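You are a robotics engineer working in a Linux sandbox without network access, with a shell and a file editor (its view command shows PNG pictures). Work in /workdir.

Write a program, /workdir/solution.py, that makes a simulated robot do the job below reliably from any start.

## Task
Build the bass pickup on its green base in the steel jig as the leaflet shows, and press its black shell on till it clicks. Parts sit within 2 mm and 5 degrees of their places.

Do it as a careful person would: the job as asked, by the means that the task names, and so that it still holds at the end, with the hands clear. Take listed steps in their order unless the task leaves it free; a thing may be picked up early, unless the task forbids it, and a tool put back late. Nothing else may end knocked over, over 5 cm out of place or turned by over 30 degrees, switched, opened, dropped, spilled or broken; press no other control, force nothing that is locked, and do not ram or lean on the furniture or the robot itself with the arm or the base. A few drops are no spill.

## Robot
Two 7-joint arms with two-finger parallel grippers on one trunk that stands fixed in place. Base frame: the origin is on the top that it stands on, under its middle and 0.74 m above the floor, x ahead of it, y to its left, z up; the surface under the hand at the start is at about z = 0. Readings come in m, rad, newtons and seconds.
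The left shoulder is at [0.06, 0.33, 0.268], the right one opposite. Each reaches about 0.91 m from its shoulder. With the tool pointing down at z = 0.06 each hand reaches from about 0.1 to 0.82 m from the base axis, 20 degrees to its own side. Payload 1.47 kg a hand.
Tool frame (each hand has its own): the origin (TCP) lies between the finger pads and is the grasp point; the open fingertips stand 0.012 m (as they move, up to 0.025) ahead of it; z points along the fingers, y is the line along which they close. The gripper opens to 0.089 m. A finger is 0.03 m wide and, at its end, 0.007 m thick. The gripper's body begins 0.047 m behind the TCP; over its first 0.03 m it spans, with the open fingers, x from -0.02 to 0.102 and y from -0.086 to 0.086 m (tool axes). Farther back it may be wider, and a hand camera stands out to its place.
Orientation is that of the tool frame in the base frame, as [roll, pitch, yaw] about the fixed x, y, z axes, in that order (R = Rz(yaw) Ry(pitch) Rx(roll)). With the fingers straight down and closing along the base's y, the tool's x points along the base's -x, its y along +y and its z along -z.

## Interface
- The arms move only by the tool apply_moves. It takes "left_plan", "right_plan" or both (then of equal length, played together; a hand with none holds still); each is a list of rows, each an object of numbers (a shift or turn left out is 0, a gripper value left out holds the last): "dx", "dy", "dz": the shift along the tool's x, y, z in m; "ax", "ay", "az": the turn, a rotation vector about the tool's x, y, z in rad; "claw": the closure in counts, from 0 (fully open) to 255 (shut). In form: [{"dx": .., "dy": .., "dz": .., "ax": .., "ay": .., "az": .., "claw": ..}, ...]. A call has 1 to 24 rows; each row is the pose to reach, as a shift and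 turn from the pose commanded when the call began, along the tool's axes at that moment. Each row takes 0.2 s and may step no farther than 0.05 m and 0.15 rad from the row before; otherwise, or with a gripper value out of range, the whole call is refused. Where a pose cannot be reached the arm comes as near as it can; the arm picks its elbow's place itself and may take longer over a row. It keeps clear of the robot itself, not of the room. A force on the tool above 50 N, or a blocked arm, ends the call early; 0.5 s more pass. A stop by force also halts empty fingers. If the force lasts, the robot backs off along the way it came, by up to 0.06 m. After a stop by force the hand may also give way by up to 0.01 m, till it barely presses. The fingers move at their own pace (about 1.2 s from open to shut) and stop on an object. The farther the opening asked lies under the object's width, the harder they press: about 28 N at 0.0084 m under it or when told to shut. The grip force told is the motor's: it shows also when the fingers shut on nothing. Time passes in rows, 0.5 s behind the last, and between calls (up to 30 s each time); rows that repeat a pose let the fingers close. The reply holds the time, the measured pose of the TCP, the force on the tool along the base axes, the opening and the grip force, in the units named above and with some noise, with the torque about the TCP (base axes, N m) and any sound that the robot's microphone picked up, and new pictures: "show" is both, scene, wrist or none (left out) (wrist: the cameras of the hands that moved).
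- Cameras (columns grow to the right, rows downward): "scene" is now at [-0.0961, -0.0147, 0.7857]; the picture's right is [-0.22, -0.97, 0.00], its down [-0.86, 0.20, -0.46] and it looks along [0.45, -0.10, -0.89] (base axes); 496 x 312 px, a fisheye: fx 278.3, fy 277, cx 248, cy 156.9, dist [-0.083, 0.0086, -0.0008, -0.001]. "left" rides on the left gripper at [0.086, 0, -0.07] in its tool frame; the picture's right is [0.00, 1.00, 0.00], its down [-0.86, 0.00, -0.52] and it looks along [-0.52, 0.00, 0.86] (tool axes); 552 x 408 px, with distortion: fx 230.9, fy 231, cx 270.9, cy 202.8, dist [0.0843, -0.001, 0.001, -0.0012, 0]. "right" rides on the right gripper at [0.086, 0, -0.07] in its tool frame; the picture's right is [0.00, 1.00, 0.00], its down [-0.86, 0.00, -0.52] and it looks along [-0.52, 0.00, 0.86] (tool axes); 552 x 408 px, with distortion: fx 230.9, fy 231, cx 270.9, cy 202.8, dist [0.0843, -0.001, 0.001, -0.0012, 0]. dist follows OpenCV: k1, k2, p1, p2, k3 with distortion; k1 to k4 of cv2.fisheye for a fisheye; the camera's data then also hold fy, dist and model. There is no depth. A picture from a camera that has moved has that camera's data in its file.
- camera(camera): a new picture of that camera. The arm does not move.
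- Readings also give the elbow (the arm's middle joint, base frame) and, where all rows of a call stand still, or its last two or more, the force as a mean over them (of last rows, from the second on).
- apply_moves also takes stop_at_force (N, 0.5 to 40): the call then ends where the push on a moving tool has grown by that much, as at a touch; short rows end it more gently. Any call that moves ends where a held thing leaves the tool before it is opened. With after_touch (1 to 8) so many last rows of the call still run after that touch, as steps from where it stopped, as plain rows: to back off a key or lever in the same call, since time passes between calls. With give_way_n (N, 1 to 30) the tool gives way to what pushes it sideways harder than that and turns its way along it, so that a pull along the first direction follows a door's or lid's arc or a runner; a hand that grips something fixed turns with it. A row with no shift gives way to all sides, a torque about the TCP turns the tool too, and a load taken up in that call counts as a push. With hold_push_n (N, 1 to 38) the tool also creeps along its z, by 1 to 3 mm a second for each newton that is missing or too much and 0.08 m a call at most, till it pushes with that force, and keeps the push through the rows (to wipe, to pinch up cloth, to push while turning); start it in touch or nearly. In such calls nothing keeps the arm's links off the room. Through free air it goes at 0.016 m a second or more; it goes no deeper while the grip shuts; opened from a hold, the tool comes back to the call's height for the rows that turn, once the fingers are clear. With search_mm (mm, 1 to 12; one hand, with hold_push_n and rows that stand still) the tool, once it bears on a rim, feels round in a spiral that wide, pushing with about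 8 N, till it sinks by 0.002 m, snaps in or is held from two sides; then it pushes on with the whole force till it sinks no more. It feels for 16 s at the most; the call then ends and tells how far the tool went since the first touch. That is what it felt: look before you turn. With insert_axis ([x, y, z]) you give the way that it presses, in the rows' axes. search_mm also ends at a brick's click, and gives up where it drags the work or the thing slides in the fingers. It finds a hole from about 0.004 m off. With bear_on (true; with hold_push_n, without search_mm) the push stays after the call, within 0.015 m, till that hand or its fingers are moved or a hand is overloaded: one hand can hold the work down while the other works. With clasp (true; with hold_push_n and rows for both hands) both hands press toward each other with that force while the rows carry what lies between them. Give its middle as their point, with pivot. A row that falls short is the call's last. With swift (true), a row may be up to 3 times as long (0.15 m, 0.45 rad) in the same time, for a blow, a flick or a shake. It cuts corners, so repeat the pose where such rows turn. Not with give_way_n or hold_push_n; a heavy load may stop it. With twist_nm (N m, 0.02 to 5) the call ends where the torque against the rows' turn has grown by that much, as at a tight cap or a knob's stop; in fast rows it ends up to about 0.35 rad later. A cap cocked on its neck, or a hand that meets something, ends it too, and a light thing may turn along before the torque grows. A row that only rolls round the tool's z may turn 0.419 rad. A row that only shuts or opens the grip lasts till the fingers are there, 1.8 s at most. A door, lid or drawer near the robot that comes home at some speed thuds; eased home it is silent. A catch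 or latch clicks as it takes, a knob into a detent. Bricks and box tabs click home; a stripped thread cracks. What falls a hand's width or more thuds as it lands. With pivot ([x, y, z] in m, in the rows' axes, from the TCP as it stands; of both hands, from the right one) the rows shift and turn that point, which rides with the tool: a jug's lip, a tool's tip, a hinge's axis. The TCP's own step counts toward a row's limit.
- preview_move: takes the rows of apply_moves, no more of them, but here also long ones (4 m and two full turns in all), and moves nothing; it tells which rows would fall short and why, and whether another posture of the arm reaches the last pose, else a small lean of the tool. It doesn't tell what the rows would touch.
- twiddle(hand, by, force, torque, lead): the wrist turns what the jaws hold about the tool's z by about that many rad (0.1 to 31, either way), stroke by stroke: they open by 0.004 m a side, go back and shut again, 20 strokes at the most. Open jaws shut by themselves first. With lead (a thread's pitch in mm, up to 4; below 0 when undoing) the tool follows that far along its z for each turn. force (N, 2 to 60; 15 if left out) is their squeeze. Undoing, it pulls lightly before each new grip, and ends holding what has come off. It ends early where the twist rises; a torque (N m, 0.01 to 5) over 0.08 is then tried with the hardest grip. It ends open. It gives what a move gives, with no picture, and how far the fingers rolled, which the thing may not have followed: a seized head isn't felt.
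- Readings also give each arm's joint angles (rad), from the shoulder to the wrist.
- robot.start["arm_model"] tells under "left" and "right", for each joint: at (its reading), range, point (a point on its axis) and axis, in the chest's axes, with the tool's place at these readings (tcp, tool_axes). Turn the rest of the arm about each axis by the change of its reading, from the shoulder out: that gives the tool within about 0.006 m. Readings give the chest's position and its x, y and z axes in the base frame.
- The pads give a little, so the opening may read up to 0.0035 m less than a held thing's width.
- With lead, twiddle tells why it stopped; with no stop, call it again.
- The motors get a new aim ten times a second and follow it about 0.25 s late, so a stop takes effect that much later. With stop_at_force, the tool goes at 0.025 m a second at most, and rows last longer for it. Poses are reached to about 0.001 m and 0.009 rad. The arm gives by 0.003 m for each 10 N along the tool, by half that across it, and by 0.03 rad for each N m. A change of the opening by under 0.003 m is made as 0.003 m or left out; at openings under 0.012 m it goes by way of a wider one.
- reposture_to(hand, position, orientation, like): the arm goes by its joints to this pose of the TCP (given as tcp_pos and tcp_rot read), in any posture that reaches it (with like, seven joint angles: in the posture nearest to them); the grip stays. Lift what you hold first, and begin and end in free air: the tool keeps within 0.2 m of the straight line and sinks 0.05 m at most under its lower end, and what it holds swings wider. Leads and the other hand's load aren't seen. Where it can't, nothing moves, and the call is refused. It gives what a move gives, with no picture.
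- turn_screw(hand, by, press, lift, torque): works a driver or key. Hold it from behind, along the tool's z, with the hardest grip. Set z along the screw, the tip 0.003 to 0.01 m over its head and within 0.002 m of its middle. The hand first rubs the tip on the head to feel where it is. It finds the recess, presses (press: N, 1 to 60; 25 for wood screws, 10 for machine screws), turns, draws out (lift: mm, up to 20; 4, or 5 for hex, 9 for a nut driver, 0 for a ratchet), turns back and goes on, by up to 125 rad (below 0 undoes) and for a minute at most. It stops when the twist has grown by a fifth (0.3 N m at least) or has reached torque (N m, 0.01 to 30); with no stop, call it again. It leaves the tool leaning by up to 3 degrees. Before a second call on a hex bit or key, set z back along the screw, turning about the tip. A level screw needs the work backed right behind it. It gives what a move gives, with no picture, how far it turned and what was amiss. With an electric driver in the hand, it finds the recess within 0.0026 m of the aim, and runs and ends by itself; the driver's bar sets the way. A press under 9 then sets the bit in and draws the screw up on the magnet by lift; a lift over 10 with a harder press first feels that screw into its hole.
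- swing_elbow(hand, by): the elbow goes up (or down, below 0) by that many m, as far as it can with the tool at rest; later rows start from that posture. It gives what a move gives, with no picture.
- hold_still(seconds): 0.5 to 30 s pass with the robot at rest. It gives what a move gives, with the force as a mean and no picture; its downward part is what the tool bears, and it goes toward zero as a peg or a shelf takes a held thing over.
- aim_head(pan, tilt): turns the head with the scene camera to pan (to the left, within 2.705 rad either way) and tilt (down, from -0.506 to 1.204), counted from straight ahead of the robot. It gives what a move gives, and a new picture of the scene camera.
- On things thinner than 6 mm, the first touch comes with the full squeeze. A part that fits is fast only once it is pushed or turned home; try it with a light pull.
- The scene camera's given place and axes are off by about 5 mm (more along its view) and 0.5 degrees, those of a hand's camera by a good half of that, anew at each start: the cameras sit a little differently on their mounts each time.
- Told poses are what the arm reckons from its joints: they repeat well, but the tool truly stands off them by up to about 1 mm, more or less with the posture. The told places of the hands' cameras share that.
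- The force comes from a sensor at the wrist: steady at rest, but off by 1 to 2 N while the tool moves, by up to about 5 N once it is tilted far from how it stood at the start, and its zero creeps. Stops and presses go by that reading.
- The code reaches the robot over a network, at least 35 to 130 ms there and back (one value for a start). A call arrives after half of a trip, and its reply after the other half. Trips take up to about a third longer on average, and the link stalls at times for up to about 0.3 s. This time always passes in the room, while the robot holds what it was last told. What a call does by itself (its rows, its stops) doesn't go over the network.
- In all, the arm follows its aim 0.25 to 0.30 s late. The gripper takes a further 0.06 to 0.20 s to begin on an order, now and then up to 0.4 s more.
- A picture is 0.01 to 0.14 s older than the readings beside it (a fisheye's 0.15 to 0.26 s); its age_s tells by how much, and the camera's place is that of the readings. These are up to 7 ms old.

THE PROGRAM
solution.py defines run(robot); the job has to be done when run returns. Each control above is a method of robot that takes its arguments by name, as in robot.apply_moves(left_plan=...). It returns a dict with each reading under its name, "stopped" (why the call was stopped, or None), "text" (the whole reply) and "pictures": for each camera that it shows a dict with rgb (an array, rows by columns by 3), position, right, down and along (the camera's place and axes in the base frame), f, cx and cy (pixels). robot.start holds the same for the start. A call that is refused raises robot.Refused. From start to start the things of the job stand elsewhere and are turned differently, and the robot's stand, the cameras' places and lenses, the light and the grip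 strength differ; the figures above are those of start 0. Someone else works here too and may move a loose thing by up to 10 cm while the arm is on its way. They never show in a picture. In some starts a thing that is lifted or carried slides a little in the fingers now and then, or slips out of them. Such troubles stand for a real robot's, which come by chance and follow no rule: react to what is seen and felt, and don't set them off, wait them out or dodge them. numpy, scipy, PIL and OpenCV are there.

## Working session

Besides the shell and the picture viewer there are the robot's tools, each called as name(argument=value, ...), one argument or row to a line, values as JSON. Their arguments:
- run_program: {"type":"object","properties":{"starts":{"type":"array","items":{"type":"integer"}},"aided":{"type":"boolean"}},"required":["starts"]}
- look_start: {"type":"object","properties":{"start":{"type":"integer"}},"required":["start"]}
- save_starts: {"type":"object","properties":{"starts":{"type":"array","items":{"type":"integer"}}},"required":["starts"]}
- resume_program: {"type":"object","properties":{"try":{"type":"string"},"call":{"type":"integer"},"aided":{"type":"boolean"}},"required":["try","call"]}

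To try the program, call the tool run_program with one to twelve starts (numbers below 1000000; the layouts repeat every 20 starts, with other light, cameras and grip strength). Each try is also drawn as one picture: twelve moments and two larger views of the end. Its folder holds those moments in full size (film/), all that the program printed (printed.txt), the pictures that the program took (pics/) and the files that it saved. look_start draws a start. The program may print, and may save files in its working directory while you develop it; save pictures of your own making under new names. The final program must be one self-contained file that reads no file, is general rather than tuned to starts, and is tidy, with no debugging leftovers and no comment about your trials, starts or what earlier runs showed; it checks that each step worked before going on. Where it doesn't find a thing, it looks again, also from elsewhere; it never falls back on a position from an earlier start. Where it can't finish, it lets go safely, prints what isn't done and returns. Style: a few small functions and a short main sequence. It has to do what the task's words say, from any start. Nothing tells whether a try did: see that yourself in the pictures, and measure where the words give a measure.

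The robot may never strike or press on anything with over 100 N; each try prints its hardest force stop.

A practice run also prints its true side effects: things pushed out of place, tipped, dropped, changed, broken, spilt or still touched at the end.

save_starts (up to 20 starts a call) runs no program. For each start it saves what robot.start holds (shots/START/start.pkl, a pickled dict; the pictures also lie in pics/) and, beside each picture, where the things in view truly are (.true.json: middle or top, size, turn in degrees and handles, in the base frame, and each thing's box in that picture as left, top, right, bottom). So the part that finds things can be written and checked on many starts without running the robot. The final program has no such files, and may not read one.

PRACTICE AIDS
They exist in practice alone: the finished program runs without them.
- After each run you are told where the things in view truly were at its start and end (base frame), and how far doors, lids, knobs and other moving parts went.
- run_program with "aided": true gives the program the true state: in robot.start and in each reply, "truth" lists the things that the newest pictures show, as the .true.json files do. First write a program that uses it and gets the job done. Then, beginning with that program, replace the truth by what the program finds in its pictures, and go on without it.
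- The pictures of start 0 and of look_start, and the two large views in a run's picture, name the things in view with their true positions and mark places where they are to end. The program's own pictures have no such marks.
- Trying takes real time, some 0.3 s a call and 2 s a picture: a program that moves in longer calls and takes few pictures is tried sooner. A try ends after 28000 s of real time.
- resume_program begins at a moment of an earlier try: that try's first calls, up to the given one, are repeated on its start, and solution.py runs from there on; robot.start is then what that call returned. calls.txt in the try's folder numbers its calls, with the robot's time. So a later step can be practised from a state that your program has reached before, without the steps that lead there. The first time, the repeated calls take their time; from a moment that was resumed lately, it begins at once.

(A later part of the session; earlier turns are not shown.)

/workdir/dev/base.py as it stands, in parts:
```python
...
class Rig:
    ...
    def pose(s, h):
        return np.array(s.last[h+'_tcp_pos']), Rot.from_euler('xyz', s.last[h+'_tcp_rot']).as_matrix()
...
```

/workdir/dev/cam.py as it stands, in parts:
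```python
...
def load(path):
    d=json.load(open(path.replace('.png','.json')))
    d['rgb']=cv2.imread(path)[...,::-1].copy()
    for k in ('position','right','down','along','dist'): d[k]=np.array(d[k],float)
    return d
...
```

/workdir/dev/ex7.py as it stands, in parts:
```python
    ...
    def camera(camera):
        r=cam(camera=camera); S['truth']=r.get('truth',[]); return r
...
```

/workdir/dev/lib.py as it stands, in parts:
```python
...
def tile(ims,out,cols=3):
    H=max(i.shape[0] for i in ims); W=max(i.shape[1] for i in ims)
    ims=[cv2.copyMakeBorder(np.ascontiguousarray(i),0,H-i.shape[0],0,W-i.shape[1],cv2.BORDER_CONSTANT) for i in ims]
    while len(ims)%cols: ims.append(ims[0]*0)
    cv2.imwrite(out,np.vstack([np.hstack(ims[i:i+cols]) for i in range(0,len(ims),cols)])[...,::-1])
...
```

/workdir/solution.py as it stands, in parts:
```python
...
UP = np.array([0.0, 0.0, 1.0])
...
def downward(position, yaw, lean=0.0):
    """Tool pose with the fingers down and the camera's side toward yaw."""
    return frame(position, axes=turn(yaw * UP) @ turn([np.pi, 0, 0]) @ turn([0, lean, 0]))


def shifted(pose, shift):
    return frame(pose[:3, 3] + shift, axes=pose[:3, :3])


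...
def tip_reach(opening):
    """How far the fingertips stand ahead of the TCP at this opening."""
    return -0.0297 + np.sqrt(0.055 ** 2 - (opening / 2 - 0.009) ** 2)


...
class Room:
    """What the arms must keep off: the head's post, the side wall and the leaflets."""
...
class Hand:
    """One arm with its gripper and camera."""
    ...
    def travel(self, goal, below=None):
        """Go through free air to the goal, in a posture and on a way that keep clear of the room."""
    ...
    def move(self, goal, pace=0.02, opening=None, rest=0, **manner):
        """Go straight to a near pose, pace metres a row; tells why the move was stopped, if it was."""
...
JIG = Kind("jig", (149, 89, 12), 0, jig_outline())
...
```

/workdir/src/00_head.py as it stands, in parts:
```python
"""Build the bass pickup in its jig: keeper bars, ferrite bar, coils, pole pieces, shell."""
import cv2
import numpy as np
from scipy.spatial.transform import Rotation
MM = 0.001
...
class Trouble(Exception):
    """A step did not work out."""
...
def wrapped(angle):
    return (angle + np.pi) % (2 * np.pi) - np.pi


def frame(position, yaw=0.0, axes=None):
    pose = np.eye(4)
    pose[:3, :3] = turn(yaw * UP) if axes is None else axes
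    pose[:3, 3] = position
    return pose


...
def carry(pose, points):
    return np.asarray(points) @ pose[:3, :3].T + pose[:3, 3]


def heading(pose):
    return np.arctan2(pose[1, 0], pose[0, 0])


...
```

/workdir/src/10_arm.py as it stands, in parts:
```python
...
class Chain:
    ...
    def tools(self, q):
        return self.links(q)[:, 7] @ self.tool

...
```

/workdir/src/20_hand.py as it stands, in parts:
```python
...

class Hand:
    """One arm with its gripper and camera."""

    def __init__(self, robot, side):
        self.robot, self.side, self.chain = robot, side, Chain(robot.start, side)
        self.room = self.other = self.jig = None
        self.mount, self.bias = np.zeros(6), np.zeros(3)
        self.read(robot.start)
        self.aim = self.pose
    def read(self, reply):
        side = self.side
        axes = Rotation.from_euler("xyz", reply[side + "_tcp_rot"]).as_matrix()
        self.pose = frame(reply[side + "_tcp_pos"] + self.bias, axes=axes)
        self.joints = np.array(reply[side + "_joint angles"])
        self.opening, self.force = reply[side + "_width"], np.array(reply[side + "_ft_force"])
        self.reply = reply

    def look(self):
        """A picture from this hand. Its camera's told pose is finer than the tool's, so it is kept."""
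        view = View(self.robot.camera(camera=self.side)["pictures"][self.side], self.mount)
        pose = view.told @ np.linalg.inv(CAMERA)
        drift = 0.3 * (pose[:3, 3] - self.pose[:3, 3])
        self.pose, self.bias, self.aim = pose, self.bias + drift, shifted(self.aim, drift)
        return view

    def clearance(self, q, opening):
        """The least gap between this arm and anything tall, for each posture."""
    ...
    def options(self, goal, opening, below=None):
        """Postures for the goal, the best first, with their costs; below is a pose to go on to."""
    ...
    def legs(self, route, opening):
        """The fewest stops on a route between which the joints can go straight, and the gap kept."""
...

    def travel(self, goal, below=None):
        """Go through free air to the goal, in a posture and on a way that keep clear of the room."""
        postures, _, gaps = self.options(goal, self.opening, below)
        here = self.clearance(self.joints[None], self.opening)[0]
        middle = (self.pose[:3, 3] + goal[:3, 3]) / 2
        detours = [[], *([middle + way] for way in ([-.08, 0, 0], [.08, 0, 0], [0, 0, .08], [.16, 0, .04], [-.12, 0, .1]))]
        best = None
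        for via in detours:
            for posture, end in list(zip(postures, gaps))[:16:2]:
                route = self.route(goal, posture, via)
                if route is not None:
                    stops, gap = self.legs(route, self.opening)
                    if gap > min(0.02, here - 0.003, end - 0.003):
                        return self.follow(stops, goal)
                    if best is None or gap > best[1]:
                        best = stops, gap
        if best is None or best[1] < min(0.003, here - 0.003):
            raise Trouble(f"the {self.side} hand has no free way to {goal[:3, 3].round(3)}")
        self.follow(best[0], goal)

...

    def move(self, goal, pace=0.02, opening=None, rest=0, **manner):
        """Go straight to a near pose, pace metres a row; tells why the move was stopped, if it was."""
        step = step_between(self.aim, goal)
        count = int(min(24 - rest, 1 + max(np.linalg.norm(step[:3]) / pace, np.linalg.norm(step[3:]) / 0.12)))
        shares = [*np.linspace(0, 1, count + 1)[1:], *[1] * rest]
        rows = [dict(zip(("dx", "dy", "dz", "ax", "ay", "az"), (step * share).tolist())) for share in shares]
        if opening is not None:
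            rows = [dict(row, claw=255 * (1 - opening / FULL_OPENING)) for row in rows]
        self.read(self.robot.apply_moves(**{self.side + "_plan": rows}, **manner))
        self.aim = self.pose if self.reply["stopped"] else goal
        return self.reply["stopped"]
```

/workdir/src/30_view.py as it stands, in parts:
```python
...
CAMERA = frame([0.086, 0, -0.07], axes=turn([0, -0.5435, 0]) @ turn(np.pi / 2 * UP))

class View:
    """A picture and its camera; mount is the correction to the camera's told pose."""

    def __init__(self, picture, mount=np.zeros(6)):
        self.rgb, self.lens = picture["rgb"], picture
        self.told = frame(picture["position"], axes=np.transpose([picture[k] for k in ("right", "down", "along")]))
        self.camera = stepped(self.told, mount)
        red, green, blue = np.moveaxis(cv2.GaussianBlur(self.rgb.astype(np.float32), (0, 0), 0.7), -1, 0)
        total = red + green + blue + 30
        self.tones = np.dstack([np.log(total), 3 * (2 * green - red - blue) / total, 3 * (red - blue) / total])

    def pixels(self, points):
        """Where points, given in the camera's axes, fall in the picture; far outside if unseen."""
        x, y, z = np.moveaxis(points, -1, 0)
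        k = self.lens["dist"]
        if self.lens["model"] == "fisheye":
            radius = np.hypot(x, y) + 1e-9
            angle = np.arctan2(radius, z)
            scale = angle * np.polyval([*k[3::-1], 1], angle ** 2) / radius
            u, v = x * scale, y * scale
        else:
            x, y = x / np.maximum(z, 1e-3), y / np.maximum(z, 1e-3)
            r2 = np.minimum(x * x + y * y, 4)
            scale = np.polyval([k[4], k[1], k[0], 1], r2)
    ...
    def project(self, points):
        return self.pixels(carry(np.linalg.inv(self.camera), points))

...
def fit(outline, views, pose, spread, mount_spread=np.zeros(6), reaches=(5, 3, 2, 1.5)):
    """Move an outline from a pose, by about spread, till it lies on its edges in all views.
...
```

resume_program(
  try="009_start0",
  call=343,
  aided=true,
)

```text
start 0: the program ran to its end; ended at 440 s after 16 calls; force stops 0; side effects: none; picture: runs/010_start0/film.png
truly, at the start (base frame, m): ferrite bar middle [0.239, 0.249, 0.018], turned -79.0 degrees; keeper bar middle [0.293, 0.259, 0.018], turned -79.0 degrees; keeper bar middle [0.347, 0.269, 0.018], turned -79.0 degrees; pickup coil middle [0.263, -0.085, 0.006], turned 97.0 degrees; pickup coil middle [0.223, -0.245, 0.006], turned 47.0 degrees; pole piece middle [0.361, -0.078, 0.008], turned -6.0 degrees; pole piece middle [0.358, -0.017, 0.008], turned 5.0 degrees; pole piece middle [0.305, 0.14, 0.008], turned 64.0 degrees; pole piece middle [0.387, -0.016, 0.008], turned 164.0 degrees; pole piece middle [0.343, -0.327, 0.008], turned 2.0 degrees; pickup shell middle [0.374, 0.057, 0.011], turned 108.0 degrees; pole stand middle [0.366, -0.16, 0.006], turned -90.0 degrees; leaflet middle [0.571, -0.02,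 0.133], turned -93.0 degrees; ribbed board middle [0.293, 0.259, 0.007], turned -79.0 degrees; pickup base middle [0.241, 0.04, 0.023], turned -90.0 degrees; scrap tray middle [0.316, 0.46, 0.014], turned -90.0 degrees
truly, at the end (base frame, m): keeper bar middle [0.229, 0.04, 0.018], turned 90.0 degrees; keeper bar middle [0.253, 0.04, 0.018], turned -90.0 degrees; pickup coil middle [0.229, 0.04, 0.028], turned 90.0 degrees; pickup coil middle [0.253, 0.04, 0.028], turned -90.0 degrees; pole piece middle [0.252, 0.03, 0.03], turned -69.0 degrees; pole piece middle [0.229, 0.03, 0.03], turned -13.0 degrees; pole piece middle [0.253, 0.011, 0.03], turned 97.0 degrees; pole piece middle [0.228, 0.011, 0.03], turned 17.0 degrees; pole piece middle [0.228, 0.049, 0.03], turned -22.0 degrees; pole piece middle [0.253, 0.068, 0.03], turned -33.0 degrees; pole piece middle [0.228, 0.068, 0.03], turned -22.0 degrees; pole piece middle [0.252, 0.049, 0.03], turned 75.0 degrees; pickup shell middle [0.241, 0.04, 0.026], turned -90.0 degrees; pickup base middle [0.241, 0.04, 0.023], turned -90.0 degrees; ribbed board middle [0.293, 0.259, 0.007], turned -79.0 degrees; pole stand middle [0.366, -0.16, 0.006], turned -90.0 degrees
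 "right joints allow a turn about the tool's z of: [3.665, -3.316]", 'chest position: [0.0001, 0.0001, 0.2679]', 'chest axes: [[1.0, 0.0, 0.0001], [0.0, 1.0, 0.0], [-0.0001, 0.0, 1.0]]', 'head pan, tilt: [-0.225, 1.089]'] ['stopped', 'text', 't', "right joints allow a turn about the tool's z of", 'chest position', 'chest axes', 'head pan, tilt', 'truth', 'pictures']
[([0.241, 0.041, 0.027], [0.016, 0.038], 0)]
20 [240.6  41.5  47. ] [ -1.4 -10.1  21.2] 0.052 ['t: 429.4', 'right_mean force: [-1.11, -9.54, 19.71]', "right joints allow a turn about the tool's z of: [3.665, -3.316]", 'chest position: [0.0001, 0.0001, 0.2679]', 'chest axes: [[1.0, 0.0, 0.0002], [0.0, 1.0, 0.0], [-0.0002, 0.0, 1.0]]', 'head pan, tilt: [-0.225, 1.089]'] ['stopped', 'text', 't', "right joints allow a turn about the tool's z of", 'chest position', 'chest axes', 'head pan, tilt', 'truth', 'pictures']
[([0.241, 0.042, 0.027], [0.016, 0.038], 0)]
25 [241.1  40.5  46. ] [ -2.3 -13.5  25.2] 0.052 ['t: 431.5', 'right_mean force: [-2.32, -13.29, 24.78]', "right joints allow a turn about the tool's z of: [3.665, -3.316]", 'chest position: [0.0001, 0.0001, 0.2679]', 'chest axes: [[1.0, 0.0, 0.0002], [0.0, 1.0, 0.0], [-0.0002, 0.0, 1.0]]', 'head pan, tilt: [-0.225, 1.089]'] ['stopped', 'text', 't', "right joints allow a turn about the tool's z of", 'chest position', 'chest axes', 'head pan, tilt', 'truth', 'pictures']
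[([0.241, 0.041, 0.026], [0.015, 0.037], 0)]
30 [241.3  41.1  44.7] [ -2.7 -12.7  28.5] 0.052 ['t: 433.6', 'right_mean force: [-2.92, -13.14, 28.18]', "right joints allow a turn about the tool's z of: [3.665, -3.316]", 'chest position: [0.0001, 0.0001, 0.2679]', 'chest axes: [[1.0, 0.0, 0.0002], [0.0, 1.0, 0.0], [-0.0002, 0.0, 1.0]]', 'head pan, tilt: [-0.225, 1.089]'] ['stopped', 'text', 't', "right joints allow a turn about the tool's z of", 'chest position', 'chest axes', 'head pan, tilt', 'truth', 'pictures']
[([0.241, 0.041, 0.026], [0.015, 0.037], 0)]
36 [241.5  44.4  35.6] [-2.7 -9.9 31.6] 0.052 ['t: 435.7', 'right_mean force: [-2.33, -10.7, 29.85]', "right joints allow a turn about the tool's z of: [4.189, -3.316]", 'chest position: [-0.0, 0.0001, 0.2679]', 'chest axes: [[1.0, 0.0, 0.0003], [0.0, 1.0, 0.0], [-0.0003, 0.0, 1.0]]', 'head pan, tilt: [-0.225, 1.089]'] ['stopped', 'text', 't', "right joints allow a turn about the tool's z of", 'chest position', 'chest axes', 'head pan, tilt', 'truth', 'pictures']
[([0.241, 0.041, 0.026], [0.015, 0.037], 0)]
[-2.2 -8.7 28.4]
```

```bash
cd /workdir && sed -E "s/\"right joints allow[^\"]*\", //g; s/'chest[^']*', //g; s/'head pan[^']*'//g" runs/010_start0/printed.txt | cut -c1-900 | head -9
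```

```text
['t: 423.2', 'the right tool went since the first touch: [-0.0009, 0.0004, 0.0001]', ]
dict_keys(['stopped', 'text', 't', 'left_tcp_pos', 'left_tcp_rot', 'left_ft_force', 'left_mean force', 'left_torque', 'left_width', 'left_grip_force', 'left_joint angles', 'left_elbow', 'right_tcp_pos', 'right_tcp_rot', 'right_ft_force', 'right_mean force', 'right_torque', 'right_width', 'right_grip_force', 'right_joint angles', 'right_elbow', 'the right tool went since the first touch', , 'truth', 'pictures', 'arm_model'])
12 [240.4  41.2  47.2] [ 0.8 -6.2 11.9] 0.052 ['t: 425.2', 'right_mean force: [0.64, -6.06, 11.74]', ] ['stopped', 'text', 't', , 'truth', 'pictures']
[([0.24, 0.041, 0.027], [0.016, 0.038], 0)]
16 [240.5  41.3  47.2] [-0.5 -8.4 16.7] 0.052 ['t: 427.3', 'right_mean force: [-0.16, -7.82, 15.54]', ] ['stopped', 'text', 't', , 'truth', 'pictures']
[([0.241, 0.041, 0.027], [0.016, 0.038], 0)]
20 [240.6  41.5  47. ] [ -1.4 -10.1  21.2] 0.052 ['t: 429.4', 'right_mean force: [-1.11, -9.54, 19.71]', ] ['stopped', 'text', 't', , 'truth', 'pictures']
[([0.241, 0.042, 0.027], [0.016, 0.038], 0)]
25 [241.1  40.5  46. ] [ -2.3 -13.5  25.2] 0.052 ['t: 431.5', 'right_mean force: [-2.32, -13.29, 24.78]', ] ['stopped', 'text', 't', , 'truth', 'pictures']
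```

```bash
cd /workdir && cat > dev/ex8.py <<'EOF'
def run(robot):
    np.set_printoptions(precision=2,suppress=True,linewidth=170)
    h=Hand(robot,'right')
    def odd(r): return [l for l in r['text'].split('\n') if not any(k in l for k in ('tcp_','ft_force','torque','width','grip_force','joint','elbow','chest','head pan','left_mean'))]
    def log(tag):
        print(tag,h.pose[:3,3]*1000,h.force,h.opening,odd(h.reply))
        r=robot.camera(camera='right'); print('    ',odd(r),[(t['centre'],t['foot_top_z'],t['tilt']) for t in r['truth'] if 'shell' in t['name']])
    h.move(h.aim,opening=0.06); log('open'); h.move(shifted(h.aim,UP*0.03))
    P=downward([0.2413,0.0398,0.041+tip_reach(0.072)],0.0)
    h.travel(shifted(P,UP*0.02)); h.move(h.aim,opening=0.072); h.move(P); log('over')
    h.move(shifted(P,-UP*0.008),pace=0.002,stop_at_force=4); log('touch')
    for f in (10,15,20,25,30,36):
        h.move(h.aim,rest=6,hold_push_n=f); h.aim=h.pose; log(f)
    h.move(shifted(h.aim,UP*0.006),rest=2); log('up')
    h.move(shifted(h.aim,-UP*0.008),pace=0.002,stop_at_force=4); log('touch')
    h.move(shifted(h.aim,UP*0.04)); log('up')
EOF
cat src/*.py dev/ex8.py > solution.py
```

```text
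(no output)
```

resume_program(
  try="009_start0",
  call=343,
  aided=true,
)

```text
start 0: the program crashed; ended at 426 s after 3 calls; force stops 0; side effects: none; picture: runs/011_start0/film.png
truly, at the start (base frame, m): ferrite bar middle [0.239, 0.249, 0.018], turned -79.0 degrees; keeper bar middle [0.293, 0.259, 0.018], turned -79.0 degrees; keeper bar middle [0.347, 0.269, 0.018], turned -79.0 degrees; pickup coil middle [0.263, -0.085, 0.006], turned 97.0 degrees; pickup coil middle [0.223, -0.245, 0.006], turned 47.0 degrees; pole piece middle [0.361, -0.078, 0.008], turned -6.0 degrees; pole piece middle [0.358, -0.017, 0.008], turned 5.0 degrees; pole piece middle [0.305, 0.14, 0.008], turned 64.0 degrees; pole piece middle [0.387, -0.016, 0.008], turned 164.0 degrees; pole piece middle [0.343, -0.327, 0.008], turned 2.0 degrees; pickup shell middle [0.374, 0.057, 0.011], turned 108.0 degrees; pole stand middle [0.366, -0.16, 0.006], turned -90.0 degrees; leaflet middle [0.571, -0.02, 0.133], turned -93.0 degrees; ribbed board middle [0.293, 0.259, 0.007], turned -79.0 degrees; pickup base middle [0.241, 0.04, 0.023], turned -90.0 degrees; scrap tray middle [0.316, 0.46, 0.014], turned -90.0 degrees
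truly, at the end (base frame, m): pickup coil middle [0.228, 0.04, 0.028], turned 90.0 degrees; pickup coil middle [0.252, 0.041, 0.028], turned -90.0 degrees; pole piece middle [0.252, 0.031, 0.03], turned -68.0 degrees; pole piece middle [0.229, 0.031, 0.03], turned -12.0 degrees; pole piece middle [0.253, 0.012, 0.03], turned 97.0 degrees; pole piece middle [0.229, 0.012, 0.03], turned 17.0 degrees; pole piece middle [0.228, 0.05, 0.03], turned -22.0 degrees; pole piece middle [0.252, 0.069, 0.03], turned -33.0 degrees; pole piece middle [0.228, 0.069, 0.03], turned -22.0 degrees; pole piece middle [0.252, 0.05, 0.03], turned 74.0 degrees; pickup shell middle [0.24, 0.041, 0.027], turned -90.0 degrees; pickup base middle [0.241, 0.041, 0.023], turned -90.0 degrees; ribbed board middle [0.293, 0.259, 0.007], turned -79.0 degrees; pole stand middle [0.366, -0.16, 0.006], turned -90.0 degrees; dome knob middle [0.316, 0.608, 0.053], turned -90.0 degrees; chrome plate middle [0.316, 0.66, 0.035], turned -90.0 degrees
open [240.3  40.7  47.3] [ 0.1 -0.4 -0.2] 0.0601 ['t: 424.8', 'right_mean force: [0.06, -0.59, -0.08]']
     ['taken'] [([0.24, 0.041, 0.027], [0.016, 0.038], 0)]
Traceback (most recent call last):
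  File "solution.py", line 552, in run
    h.travel(shifted(P,UP*0.02)); h.move(h.aim,opening=0.072); h.move(P); log('over')
    ~~~~~~~~^^^^^^^^^^^^^^^^^^^^
  File "solution.py", line 247, in travel
    postures, _, gaps = self.options(goal, self.opening, below)
                        ~~~~~~~~~~~~^^^^^^^^^^^^^^^^^^^^^^^^^^^
  File "solution.py", line 211, in options
    gap, slack = self.clearance(q, opening), self.chain.slack(q)
                 ~~~~~~~~~~~~~~^^^^^^^^^^^^
  File "solution.py", line 200, in clearance
    others, other_radii = self.other.chain.balls(self.other.joints[None], self.other.opening)
                          ^^^^^^^^^^^^^^^^
AttributeError: 'NoneType' object has no attribute 'chain'
```

```bash
cd /workdir && sed -i "s/    h=Hand(robot,'right')/    h=Hand(robot,'right'); h.other=Hand(robot,'left'); h.room=Room(-0.53,[])/" dev/ex8.py && cat src/*.py dev/ex8.py > solution.py
```

```text
(no output)
```

resume_program(
  try="009_start0",
  call=343,
  aided=true,
)

```text
start 0: the program ran to its end; ended at 452 s after 27 calls; force stops 0; side effects: none; picture: runs/012_start0/film.png
truly, at the start (base frame, m): ferrite bar middle [0.239, 0.249, 0.018], turned -79.0 degrees; keeper bar middle [0.293, 0.259, 0.018], turned -79.0 degrees; keeper bar middle [0.347, 0.269, 0.018], turned -79.0 degrees; pickup coil middle [0.263, -0.085, 0.006], turned 97.0 degrees; pickup coil middle [0.223, -0.245, 0.006], turned 47.0 degrees; pole piece middle [0.361, -0.078, 0.008], turned -6.0 degrees; pole piece middle [0.358, -0.017, 0.008], turned 5.0 degrees; pole piece middle [0.305, 0.14, 0.008], turned 64.0 degrees; pole piece middle [0.387, -0.016, 0.008], turned 164.0 degrees; pole piece middle [0.343, -0.327, 0.008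], turned 2.0 degrees; pickup shell middle [0.374, 0.057, 0.011], turned 108.0 degrees; pole stand middle [0.366, -0.16, 0.006], turned -90.0 degrees; leaflet middle [0.571, -0.02, 0.133], turned -93.0 degrees; ribbed board middle [0.293, 0.259, 0.007], turned -79.0 degrees; pickup base middle [0.241, 0.04, 0.023], turned -90.0 degrees; scrap tray middle [0.316, 0.46, 0.014], turned -90.0 degrees
truly, at the end (base frame, m): pickup coil middle [0.253, 0.041, 0.028], turned -90.0 degrees; pole piece middle [0.253, 0.031, 0.03], turned -69.0 degrees; pole piece middle [0.23, 0.031, 0.03], turned -12.0 degrees; pole piece middle [0.253, 0.013, 0.03], turned 100.0 degrees; pole piece middle [0.229, 0.013, 0.03], turned 16.0 degrees; pole piece middle [0.229, 0.05, 0.03], turned -22.0 degrees; pole piece middle [0.253, 0.069, 0.03], turned -32.0 degrees; pole piece middle [0.229, 0.069, 0.03], turned -22.0 degrees; pole piece middle [0.253, 0.05, 0.03], turned 74.0 degrees; pickup shell middle [0.241, 0.041, 0.026], turned -90.0 degrees; pickup base middle [0.241, 0.041, 0.023], turned -90.0 degrees; ribbed board middle [0.293, 0.259, 0.007], turned -79.0 degrees; pole stand middle [0.366, -0.16, 0.006], turned -90.0 degrees; dome knob middle [0.316, 0.608, 0.053], turned -90.0 degrees; chrome plate middle [0.316, 0.66, 0.035], turned -90.0 degrees; leaflet middle [0.571, -0.02, 0.133], turned -93.0 degrees
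open [240.3  40.7  47.3] [ 0.1 -0.4 -0.2] 0.0601 ['t: 424.8', 'right_mean force: [0.06, -0.59, -0.08]']
     ['taken'] [([0.24, 0.041, 0.027], [0.016, 0.038], 0)]
over [241.8  40.2  59.2] [ 0.  -0.4 -0.2] 0.072 ['t: 430.5']
     ['taken'] [([0.24, 0.041, 0.027], [0.016, 0.038], 0)]
touch [241.7  40.3  56.3] [ 0.1 -0.4  0.1] 0.072 ['t: 431.9', "stopped in row 4 (right hand): the force on the tool changed by as much as was asked; the commanded pose now lies on the row's line, as far along as the tool got"]
     ['taken'] [([0.24, 0.041, 0.027], [0.016, 0.038], 0)]
10 [242.7  41.8  56. ] [-2.4 -3.4 15.7] 0.0712 ['t: 434.0', 'right_mean force: [-1.59, -2.52, 9.84]']
     ['taken'] [([0.241, 0.041, 0.027], [0.016, 0.038], 0)]
15 [242.5  42.1  55.1] [-2.  -2.9 14.5] 0.0712 ['t: 436.2', 'right_mean force: [-1.96, -3.11, 14.48]', 'heard: snap']
     ['taken'] [([0.241, 0.041, 0.026], [0.015, 0.037], 0)]
20 [243.   42.6  48.6] [ 0.4 -1.3 11.9] 0.0853 ['t: 438.8', 'right_mean force: [-1.34, -3.85, 18.97]']
     ['taken'] [([0.241, 0.041, 0.026], [0.015, 0.037], 0)]
25 [243.1  43.8  53.8] [-2.7 -5.7 28.7] 0.0733 ['t: 441.6', 'right_mean force: [-2.49, -5.09, 25.81]']
     ['taken'] [([0.242, 0.041, 0.026], [0.015, 0.037], 0)]
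30 [243.2  44.   52.3] [-3.1 -6.  29.7] 0.0767 ['t: 444.5', 'right_mean force: [-3.05, -5.99, 29.31]']
     ['taken'] [([0.242, 0.041, 0.026], [0.015, 0.037], 0)]
36 [243.1  43.7  51.3] [-4.2 -8.4 35.9] 0.0793 ['t: 447.1', 'right_mean force: [-4.18, -8.05, 35.83]']
     ['taken'] [([0.242, 0.041, 0.026], [0.015, 0.037], 0)]
up [243.2  43.3  54.4] [-2.9 -6.1 29.2] 0.072 ['t: 449.2', 'right_mean force: [-2.42, -5.16, 26.11]']
     ['taken'] [([0.242, 0.041, 0.026], [0.015, 0.037], 0)]
touch [243.3  43.3  54.8] [-1.  -1.8  6.9] 0.0728 ['t: 450.2', "stopped in row 1 (right hand): the force on the tool changed by as much as was asked; the commanded pose now lies on the row's line, as far along as the tool got"]
     ['taken'] [([0.242, 0.041, 0.026], [0.015, 0.037], 0)]
up [243.1  43.5  92.9] [ 0.1 -0.3 -0.1] 0.0723 ['t: 451.5']
     ['taken'] [([0.241, 0.041, 0.026], [0.015, 0.037], 0)]
```

```bash
cd /workdir && head -12 runs/012_start0/printed.txt | cut -c1-250
```

```text
open [240.3  40.7  47.3] [ 0.1 -0.4 -0.2] 0.0601 ['t: 424.8', 'right_mean force: [0.06, -0.59, -0.08]']
     ['taken'] [([0.24, 0.041, 0.027], [0.016, 0.038], 0)]
over [241.8  40.2  59.2] [ 0.  -0.4 -0.2] 0.072 ['t: 430.5']
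     ['taken'] [([0.24, 0.041, 0.027], [0.016, 0.038], 0)]
touch [241.7  40.3  56.3] [ 0.1 -0.4  0.1] 0.072 ['t: 431.9', "stopped in row 4 (right hand): the force on the tool changed by as much as was asked; the commanded pose now lies on the row's line, as far along as the tool got"]
     ['taken'] [([0.24, 0.041, 0.027], [0.016, 0.038], 0)]
10 [242.7  41.8  56. ] [-2.4 -3.4 15.7] 0.0712 ['t: 434.0', 'right_mean force: [-1.59, -2.52, 9.84]']
     ['taken'] [([0.241, 0.041, 0.027], [0.016, 0.038], 0)]
15 [242.5  42.1  55.1] [-2.  -2.9 14.5] 0.0712 ['t: 436.2', 'right_mean force: [-1.96, -3.11, 14.48]', 'heard: snap']
     ['taken'] [([0.241, 0.041, 0.026], [0.015, 0.037], 0)]
20 [243.   42.6  48.6] [ 0.4 -1.3 11.9] 0.0853 ['t: 438.8', 'right_mean force: [-1.34, -3.85, 18.97]']
     ['taken'] [([0.241, 0.041, 0.026], [0.015, 0.037], 0)]
```

```bash
cd /workdir && python3 - <<'EOF'
p='/workdir/src/20_hand.py'; s=open(p).read()
a=s.index('    def travel('); b=s.index('    def move(')
s=s[:a]+'''    def ways(self, goal, below):
        """Stops on ways to the goal: first those that keep well clear of the room, then the tight ones."""
        postures, _, gaps = self.options(goal, self.opening, below)
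        here = self.clearance(self.joints[None], self.opening)[0]
        middle, tight = (self.pose[:3, 3] + goal[:3, 3]) / 2, []
        for via in [[], *([middle + way] for way in DETOURS)]:
            for posture, end in list(zip(postures, gaps))[:16:2]:
                route = self.route(goal, posture, via)
                if route is not None:
                    stops, gap = self.legs(route, self.opening)
                    if gap > min(0.02, here - 0.003, end - 0.003):
                        yield stops
                    elif gap > min(0.003, here - 0.003):
                        tight.append((gap, stops))
        yield from (stops for _, stops in sorted(tight, key=lambda way: -way[0]))

    def travel(self, goal, below=None):
        """Go through free air to the goal, in a posture from which the pose below is in reach too."""
        for attempt in range(8):
            stops = next(itertools.islice(self.ways(goal, below), attempt, None), None)
            if stops is None:
                break
            if all(self.reposture(posture, pose) for posture, pose in zip(stops, [*self.chain.tools(stops)[:-1], goal])):
                return
        raise Trouble(f"the {self.side} hand has no free way to {goal[:3, 3].round(3)}")

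    def reposture(self, posture, pose):
        try:
            self.read(self.robot.reposture_to(
                hand=self.side, position=(pose[:3, 3] - self.bias).tolist(), like=posture.tolist(),
                orientation=Rotation.from_matrix(pose[:3, :3]).as_euler("xyz").tolist()))
        except self.robot.Refused:
            return False
        self.aim = self.pose if self.reply["stopped"] else pose
        return not self.reply["stopped"]

    def peer(self, spot, height, yaws=np.arange(12) * np.pi / 6):
        """A picture of a spot on the table, from as nearly over it as the arm can get."""
        plans = []
        for back in (0.2 * height, 0.6 * height, 1.1 * height):
            for yaw in yaws:
                goal = downward(carry(frame([*spot[:2], height], yaw), [back - CAMERA[0, 3], 0, 0]), yaw)
                costs = self.options(goal, self.opening)[1]
                if len(costs):
                    plans.append((costs[0] + 2 * back / height + 0.1 * abs(wrapped(yaw - heading(self.pose))), goal))
            if plans and min(cost for cost, _ in plans) < 2 * back / height + 1:
                break
        for _, goal in sorted(plans, key=lambda plan: plan[0])[:4]:
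            with contextlib.suppress(Trouble):
                self.travel(goal)
                return [self.look()]
        return []

'''+s[b:]
s=s.replace('class Hand:','DETOURS = np.array([[-.08, 0, 0], [.08, 0, 0], [0, 0, .08], [.16, 0, .04], [-.12, 0, .1]])\n\n\nclass Hand:')
s=s.replace('view = View(self.robot.camera(camera=self.side)["pictures"][self.side], self.mount)','view = View(self.robot.camera(camera=self.side)["pictures"][self.side], self.mount, self.opening)')
open(p,'w').write(s)
p='/workdir/src/00_head.py'; s=open(p).read()
s=s.replace('import cv2\n','import contextlib\nimport itertools\n\nimport cv2\n')
open(p,'w').write(s)
p='/workdir/src/30_view.py'; s=open(p).read()
s=s.replace('mount=np.zeros(6)):\n        self.rgb','mount=np.zeros(6), opening=None):\n        self.rgb')
s=s.replace('''3 * (red - blue) / total])
''','''3 * (red - blue) / total])
        if opening is not None:
            self.tones[self.fingers(opening)] = np.nan

    def fingers(self, opening):
        """The part of the picture that the hand's own fingers hide."""
        mask, to_camera = np.zeros(self.rgb.shape[:2], np.uint8), np.linalg.inv(self.camera) @ self.told @ np.linalg.inv(CAMERA)
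        for side in (-1, 1):
            for link in FINGER:
                corners = [[x, side * (opening / 2 + y * MM), tip_reach(opening) - z * MM] for y, z in link for x in (-.015, .015)]
                hull = cv2.convexHull(self.pixels(carry(to_camera, corners)).round().astype(np.int32))
                cv2.fillConvexPoly(mask, hull, 1)
        return mask > 0
''')
s=s.replace('\n\nclass View:','# Sections of a finger and its knuckle in mm: out from the pad, and up from the tip.\nFINGER = [[(0, 0), (7, 0), (13, 40), (0, 40)], [(5, 18), (17, 18), (24, 50), (5, 50)], [(0, 40), (28, 40), (28, 70), (0, 70)]]\n\n\nclass View:',1)
open(p,'w').write(s)
EOF
cat > dev/t3.py <<'EOF'
from lib import *
m=np.array([1.85,2.24,2.76,2.1,-2.2,-3.6])*MM
ims=[]
for i,o in ((18,.089),(21,.0298),(27,.0088),(43,.016)):
    v=View(load('/workdir/runs/006_start0/pics/%03d_left.png'%i),m); k=v.fingers(o).astype(np.uint8)
    im=(255*(v.rgb/255.)**.55).astype(np.uint8); im[cv2.dilate(k,None)>k]=(255,0,0)
    ims.append(cv2.resize(im[::-1,::-1][:230],None,fx=1.7,fy=1.7,interpolation=cv2.INTER_CUBIC))
tile(ims,'/workdir/tmp/a.png',2)
EOF
python3 dev/t3.py
```

```text
(no output)
```

View /workdir/tmp/a.png

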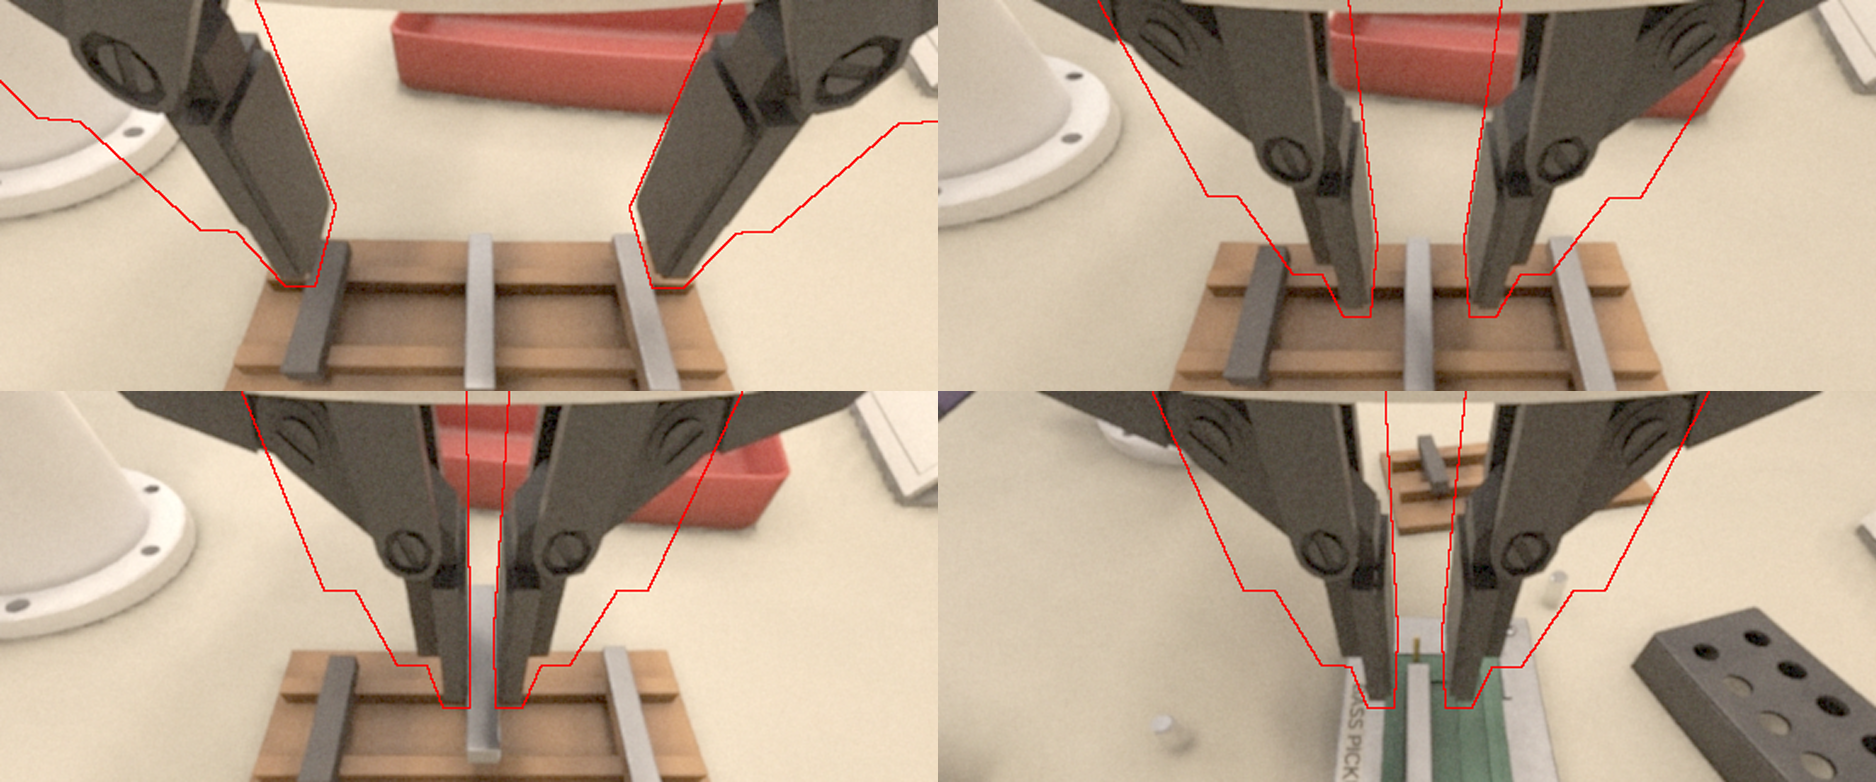

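```bash
cd /workdir && python3 - <<'EOF'
p='/workdir/src/30_view.py'; s=open(p).read()
a=s.index('# Sections of a finger'); b=s.index('\n\nclass View:')
s=s[:a]+'FINGER = np.array([[0, 0], [7.5, 0], [11, 25], [15, 45], [17, 62], [0, 62]]) * MM  # its section: out from the pad, up from the tip\n'+s[b:]
a=s.index('        mask, to_camera'); b=s.index('        return mask > 0')
s=s[:a]+'''        mask = np.zeros(self.rgb.shape[:2], np.uint8)
        for side in (-1, 1):
            corners = [[x, side * (opening / 2 + y), tip_reach(opening) - z] for y, z in FINGER for x in (-.015, .015)]
            pixels = self.project(carry(self.told @ np.linalg.inv(CAMERA), corners))
            cv2.fillConvexPoly(mask, cv2.convexHull(pixels.round().astype(np.int32)), 1)
'''+s[b:]
open(p,'w').write(s)
EOF
python3 dev/t3.py
cat > dev/ex9.py <<'EOF'
import pickle
def show(p): return np.r_[p[:3,3]*1000,np.degrees(Rotation.from_matrix(p[:3,:3]).as_euler('xyz'))].round(2)
def run(robot):
    np.set_printoptions(precision=2,suppress=True,linewidth=170)
    TR={}
    def keep(r):
        for t in r.get('truth',[]): TR[(t['name'],tuple(t['centre']))]=t
        return r
    keep(robot.start); cam=robot.camera; robot.camera=lambda camera: keep(cam(camera=camera))
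    D={'scene':[keep(robot.aim_head(pan=0,tilt=1.1))['pictures']['scene']]}
    jig=[t for t in TR.values() if t['name']=='pickup base'][0]['centre']; jx,jy=jig[:2]
    L,R=Hand(robot,'left'),Hand(robot,'right'); L.other,R.other=R,L
    L.room=R.room=Room(jy-0.57,[frame([jx+0.15,jy+y,0]) for y in (-0.1,0.3,0.6)])
    PARK={L:downward([0.2,0.6,0.3],-0.5),R:downward([0.42,-0.36,0.36],1.2)}
    def use(h):
        if np.linalg.norm(h.other.pose[:3,3]-PARK[h.other][:3,3])>0.01: h.other.travel(PARK[h.other])
    use(L); use(R)
    D['scene'].append(robot.camera('scene')['pictures']['scene'])
    lf=[t for t in TR.values() if t['name']=='leaflet']; lf=min(lf,key=lambda t:abs(t['centre'][1]-jy))
    L.room=R.room=Room(jy-0.57,[frame([*lf['centre'][:2],0],np.radians(lf['yaw']+90))@frame([-0.0965,0,0]),frame([jx+0.17,jy+0.55,0])])
    for h,s in ((R,1),(L,-1)):
        use(h); V=[]
        for yaw,back in ((-s*np.pi/2,.04),(0,0.01),(s*np.pi/2,0.04),(s*np.pi/2,0.0)):
            try: h.travel(downward(np.array([jx,jy,0.08])-back*np.array([np.cos(yaw),np.sin(yaw),0]),yaw)); V.append(h.look())
            except Trouble as e: print(e)
        h.jig,met,h.mount=fit(JIG.outline,V,frame([jx,jy,0],np.radians(-90)),[.005,.005,.001,.002,.002,.05],[.003]*3+[.006]*3,reaches=(9,6,4,2,1.5,1.5))
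        print('jig',show(h.jig),round(met,2),h.mount*1000)
        D[h.side]=dict(mount=h.mount,jig=h.jig,cal=[v.lens for v in V],survey=[])
        for x,dy in (((0.18,-0.11),(0.18,-0.3),(jx+0.17,-0.3),(jx+0.17,-0.11)) if s>0 else ((0.18,0.07),(0.18,0.25),(jx+0.16,0.25),(jx+0.17,0.07))):
            t=h.reply['t']; V=h.peer([x,jy+dy],0.15); D[h.side]['survey']+=[v.lens for v in V]
            print(len(V),show(h.pose)[[0,1,5]].round(),round(h.reply['t']-t),end='; ')
        print()
    D['truth']=list(TR.values()); pickle.dump(D,open('data.pkl','wb'))
EOF
cat src/*.py dev/ex9.py > solution.py
```

```text
(no output)
```

run_program(
  starts=[1,5,13,19],
  aided=true,
)

```text
start 1: the program crashed; ended at 7 s after 4 calls; force stops 0; side effects: none; picture: runs/013_start1/film.png
truly, at the start (base frame, m): ferrite bar middle [0.303, 0.236, 0.018], turned -81.0 degrees; keeper bar middle [0.358, 0.244, 0.018], turned -81.0 degrees; keeper bar middle [0.412, 0.253, 0.018], turned -81.0 degrees; pickup coil middle [0.229, -0.044, 0.006], turned 31.0 degrees; pickup coil middle [0.396, 0.043, 0.006], turned -161.0 degrees; pole piece middle [0.485, 0.234, 0.008], turned -81.0 degrees; pole piece middle [0.346, -0.244, 0.008], turned 178.0 degrees; pole piece middle [0.498, -0.161, 0.008], turned 75.0 degrees; pole piece middle [0.377, 0.163, 0.008], turned 97.0 degrees; pole piece middle [0.481, 0.044, 0.008], turned 130.0 degrees; pole piece middle [0.342, -0.019, 0.008], turned 160.0 degrees; pole piece middle [0.398, 0.108, 0.008], turned 168.0 degrees; pickup shell middle [0.106, 0.156, 0.011], turned 102.0 degrees; pole stand middle [0.416, -0.11, 0.006], turned -90.0 degrees; pickup base middle [0.291, 0.09, 0.023], turned -90.0 degrees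; ribbed board middle [0.358, 0.244, 0.007], turned -81.0 degrees
truly, at the end (base frame, m): ferrite bar middle [0.303, 0.236, 0.018], turned -81.0 degrees; keeper bar middle [0.358, 0.244, 0.018], turned -81.0 degrees; keeper bar middle [0.412, 0.253, 0.018], turned -81.0 degrees; pickup coil middle [0.229, -0.044, 0.006], turned 31.0 degrees; pickup coil middle [0.396, 0.043, 0.006], turned -161.0 degrees; pole piece middle [0.485, 0.234, 0.008], turned -81.0 degrees; pole piece middle [0.346, -0.244, 0.008], turned 178.0 degrees; pole piece middle [0.377, 0.163, 0.008], turned 97.0 degrees; pole piece middle [0.481, 0.044, 0.008], turned 130.0 degrees; pole piece middle [0.398, 0.108, 0.008], turned 168.0 degrees; pickup shell middle [0.106, 0.156, 0.011], turned 102.0 degrees; dome knob middle [0.366, 0.658, 0.053], turned -90.0 degrees; knurled nut middle [0.366, 0.658, 0.039], turned -90.0 degrees; chrome plate middle [0.366, 0.71, 0.035], turned -90.0 degrees; scrap tray middle [0.366, 0.51, 0.014], turned -90.0 degrees; pole stand middle [0.416, -0.11, 0.006], turned -90.0 degrees
Traceback (most recent call last):
  File "solution.py", line 600, in run
    lf=[t for t in TR.values() if t['name']=='leaflet']; lf=min(lf,key=lambda t:abs(t['centre'][1]-jy))
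                                                            ~~~^^^^^^^^^^^^^^^^^^^^^^^^^^^^^^^^^^^^^^^^
ValueError: min() iterable argument is empty

start 5: the program ran to its end; ended at 63 s after 41 calls; force stops 0; side effects: none; picture: runs/013_start5/film.png
truly, at the start (base frame, m): ferrite bar middle [0.176, 0.283, 0.018], turned -119.0 degrees; keeper bar middle [0.224, 0.256, 0.018], turned -119.0 degrees; keeper bar middle [0.272, 0.229, 0.018], turned -119.0 degrees; pickup coil middle [0.102, -0.046, 0.006], turned 59.0 degrees; pickup coil middle [0.249, -0.177, 0.006], turned 15.0 degrees; pole piece middle [0.253, -0.1, 0.008], turned -173.0 degrees; pole piece middle [0.338, -0.019, 0.008], turned -127.0 degrees; pole piece middle [0.346, -0.266, 0.008], turned 49.0 degrees; pole piece middle [0.244, -0.067, 0.008], turned 84.0 degrees; pickup shell middle [0.385, 0.076, 0.011], turned 136.0 degrees; leaflet middle [0.567, 0.012, 0.133], turned -89.0 degrees; scrap tray middle [0.316, 0.46, 0.014], turned -90.0 degrees; pole stand middle [0.366, -0.16, 0.006], turned -90.0 degrees; dome knob middle [0.316, 0.608, 0.053], turned -90.0 degrees; knurled nut middle [0.316, 0.608, 0.039], turned -90.0 degrees; pickup base middle [0.241, 0.04, 0.023], turned -90.0 degrees
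truly, at the end (base frame, m): ferrite bar middle [0.176, 0.283, 0.018], turned -119.0 degrees; keeper bar middle [0.224, 0.256, 0.018], turned -119.0 degrees; keeper bar middle [0.272, 0.229, 0.018], turned -119.0 degrees; pickup coil middle [0.102, -0.046, 0.006], turned 59.0 degrees; pickup coil middle [0.249, -0.177, 0.006], turned 15.0 degrees; pole piece middle [0.346, -0.266, 0.008], turned 49.0 degrees; pole piece middle [0.1, -0.193, 0.008], turned 99.0 degrees; pickup shell middle [0.385, 0.076, 0.011], turned 136.0 degrees; leaflet middle [0.567, 0.012, 0.133], turned -89.0 degrees; pickup base middle [0.241, 0.04, 0.023], turned -90.0 degrees; ribbed board middle [0.224, 0.256, 0.007], turned -119.0 degrees; pole stand middle [0.366, -0.16, 0.006], turned -90.0 degrees; scrap tray middle [0.316, 0.46, 0.014], turned -90.0 degrees
jig [241.88  39.83  -0.3   -0.05   0.04 -89.87] 0.68 [-1.55  3.36 -1.05  0.8   9.55 -1.29]
1 [ 236.  -70. -180.] 3; 1 [ 208. -212. -120.] 7; 1 [ 440. -212. -120.] 2; 1 [ 439.  -21. -120.] 2; 
jig [240.09  40.17  -0.17  -0.02   0.09 -89.5 ] 0.75 [ 0.86  3.15  0.22  1.77  1.7  -2.26]
1 [ 228.  138. -150.] 2; 1 [ 228.  318. -150.] 2; 1 [ 449.  317. -150.] 2; 1 [ 459.  137. -150.] 2;

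start 13: the program ran to its end; ended at 56 s after 40 calls; force stops 0; side effects: none; picture: runs/013_start13/film.png
truly, at the start (base frame, m): ferrite bar middle [0.169, 0.236, 0.018], turned -106.0 degrees; keeper bar middle [0.222, 0.221, 0.018], turned -106.0 degrees; keeper bar middle [0.275, 0.206, 0.018], turned -106.0 degrees; pickup coil middle [0.109, -0.01, 0.006], turned -5.0 degrees; pickup coil middle [0.325, -0.092, 0.006], turned -170.0 degrees; pole piece middle [0.293, -0.265, 0.008], turned 113.0 degrees; pole piece middle [0.343, 0.033, 0.008], turned 138.0 degrees; pole piece middle [0.359, 0.178, 0.008], turned 68.0 degrees; pole piece middle [0.27, -0.151, 0.008], turned 93.0 degrees; pickup shell middle [0.399, 0.037, 0.011], turned -99.0 degrees; leaflet middle [0.564, -0.013, 0.133], turned -85.0 degrees; pole stand middle [0.366, -0.21, 0.006], turned -90.0 degrees; ribbed board middle [0.222, 0.221, 0.007], turned -106.0 degrees; pickup base middle [0.241, -0.01, 0.023], turned -90.0 degrees; scrap tray middle [0.316, 0.41, 0.014], turned -90.0 degrees; dome knob middle [0.316, 0.558, 0.053], turned -90.0 degrees
truly, at the end (base frame, m): ferrite bar middle [0.169, 0.236, 0.018], turned -106.0 degrees; keeper bar middle [0.222, 0.221, 0.018], turned -106.0 degrees; keeper bar middle [0.275, 0.206, 0.018], turned -106.0 degrees; pickup coil middle [0.109, -0.01, 0.006], turned -5.0 degrees; pickup coil middle [0.325, -0.092, 0.006], turned -170.0 degrees; pole piece middle [0.134, -0.189, 0.008], turned 12.0 degrees; pole piece middle [0.293, -0.265, 0.008], turned 113.0 degrees; pole piece middle [0.343, 0.033, 0.008], turned 138.0 degrees; pole piece middle [0.27, -0.151, 0.008], turned 93.0 degrees; pole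 piece middle [0.227, -0.335, 0.008], turned 130.0 degrees; pole piece middle [0.125, -0.085, 0.008], turned 130.0 degrees; pickup shell middle [0.399, 0.037, 0.011], turned -99.0 degrees; leaflet middle [0.564, -0.013, 0.133], turned -85.0 degrees; pickup base middle [0.241, -0.01, 0.023], turned -90.0 degrees; pole stand middle [0.366, -0.21, 0.006], turned -90.0 degrees; ribbed board middle [0.222, 0.221, 0.007], turned -106.0 degrees
jig [240.62 -10.     0.52   0.01   0.02 -89.91] 0.63 [-0.78 -2.65  3.8   2.33 -0.07 -2.67]
1 [ 235. -120.  180.] 3; 1 [ 208. -358.  120.] 2; 1 [ 439. -358.  120.] 3; 1 [ 438. -169.  120.] 2; 
jig [241.39  -9.35  -0.06  -0.01   0.03 -90.15] 0.69 [ 0.98  0.25 -0.39 -5.53 -2.24  4.74]
1 [180. 116. -90.] 2; 1 [208. 192. 120.] 5; 1 [429. 192. 120.] 2; 1 [412.   6.  90.] 2;

start 19: the program ran to its end; ended at 61 s after 41 calls; force stops 0; side effects: none; picture: runs/013_start19/film.png
truly, at the start (base frame, m): ferrite bar middle [0.096, 0.157, 0.018], turned -86.0 degrees; keeper bar middle [0.151, 0.161, 0.018], turned -86.0 degrees; keeper bar middle [0.205, 0.164, 0.018], turned -86.0 degrees; pickup coil middle [0.205, -0.288, 0.006], turned -161.0 degrees; pickup coil middle [0.093, 0.048, 0.006], turned -61.0 degrees; pole piece middle [0.381, -0.146, 0.008], turned 33.0 degrees; pole piece middle [0.386, -0.335, 0.008], turned -126.0 degrees; pole piece middle [0.378, -0.039, 0.008], turned -1.0 degrees; pickup shell middle [0.33, 0.124, 0.011], turned 29.0 degrees; leaflet middle [0.53, -0.042, 0.133], turned -90.0 degrees; pole stand middle [0.316, -0.21, 0.006], turned -90.0 degrees; pickup base middle [0.191, -0.01, 0.023], turned -90.0 degrees; ribbed board middle [0.151, 0.161, 0.007], turned -86.0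 degrees
truly, at the end (base frame, m): ferrite bar middle [0.096, 0.157, 0.018], turned -86.0 degrees; keeper bar middle [0.151, 0.161, 0.018], turned -86.0 degrees; keeper bar middle [0.205, 0.164, 0.018], turned -86.0 degrees; pickup coil middle [0.205, -0.288, 0.006], turned -161.0 degrees; pickup coil middle [0.093, 0.048, 0.006], turned -61.0 degrees; pole piece middle [0.381, -0.146, 0.008], turned 33.0 degrees; pole piece middle [0.141, -0.112, 0.008], turned -132.0 degrees; pole piece middle [0.386, -0.335, 0.008], turned -126.0 degrees; pole piece middle [0.326, -0.109, 0.008], turned -37.0 degrees; pole piece middle [0.108, -0.2, 0.008], turned -179.0 degrees; pole piece middle [0.271, -0.092, 0.008], turned 29.0 degrees; pole piece middle [0.198, -0.17, 0.008], turned 42.0 degrees; pole piece middle [0.378, -0.039, 0.008], turned -1.0 degrees; pickup shell middle [0.33, 0.124, 0.011], turned 29.0 degrees; leaflet middle [0.53, -0.042, 0.133], turned -90.0 degrees; pickup base middle [0.191, -0.01, 0.023], turned -90.0 degrees
jig [191.01 -10.23   0.31  -0.01   0.01 -89.97] 0.63 [-0.14  1.16  3.98 -1.31  2.12 -4.28]
1 [ 236. -121.  180.] 3; 1 [ 207. -359.  120.] 2; 1 [ 389. -358.  120.] 2; 1 [ 389. -168.  120.] 3; 
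jig [190.42  -9.11   0.47  -0.02   0.02 -89.85] 0.66 [-2.01 -1.13  4.3  -0.17 -0.24  1.19]
1 [180. 116. -90.] 2; 1 [207. 192. 120.] 5; 1 [379. 192. 120.] 2; 1 [361.   5.  90.] 2;
```

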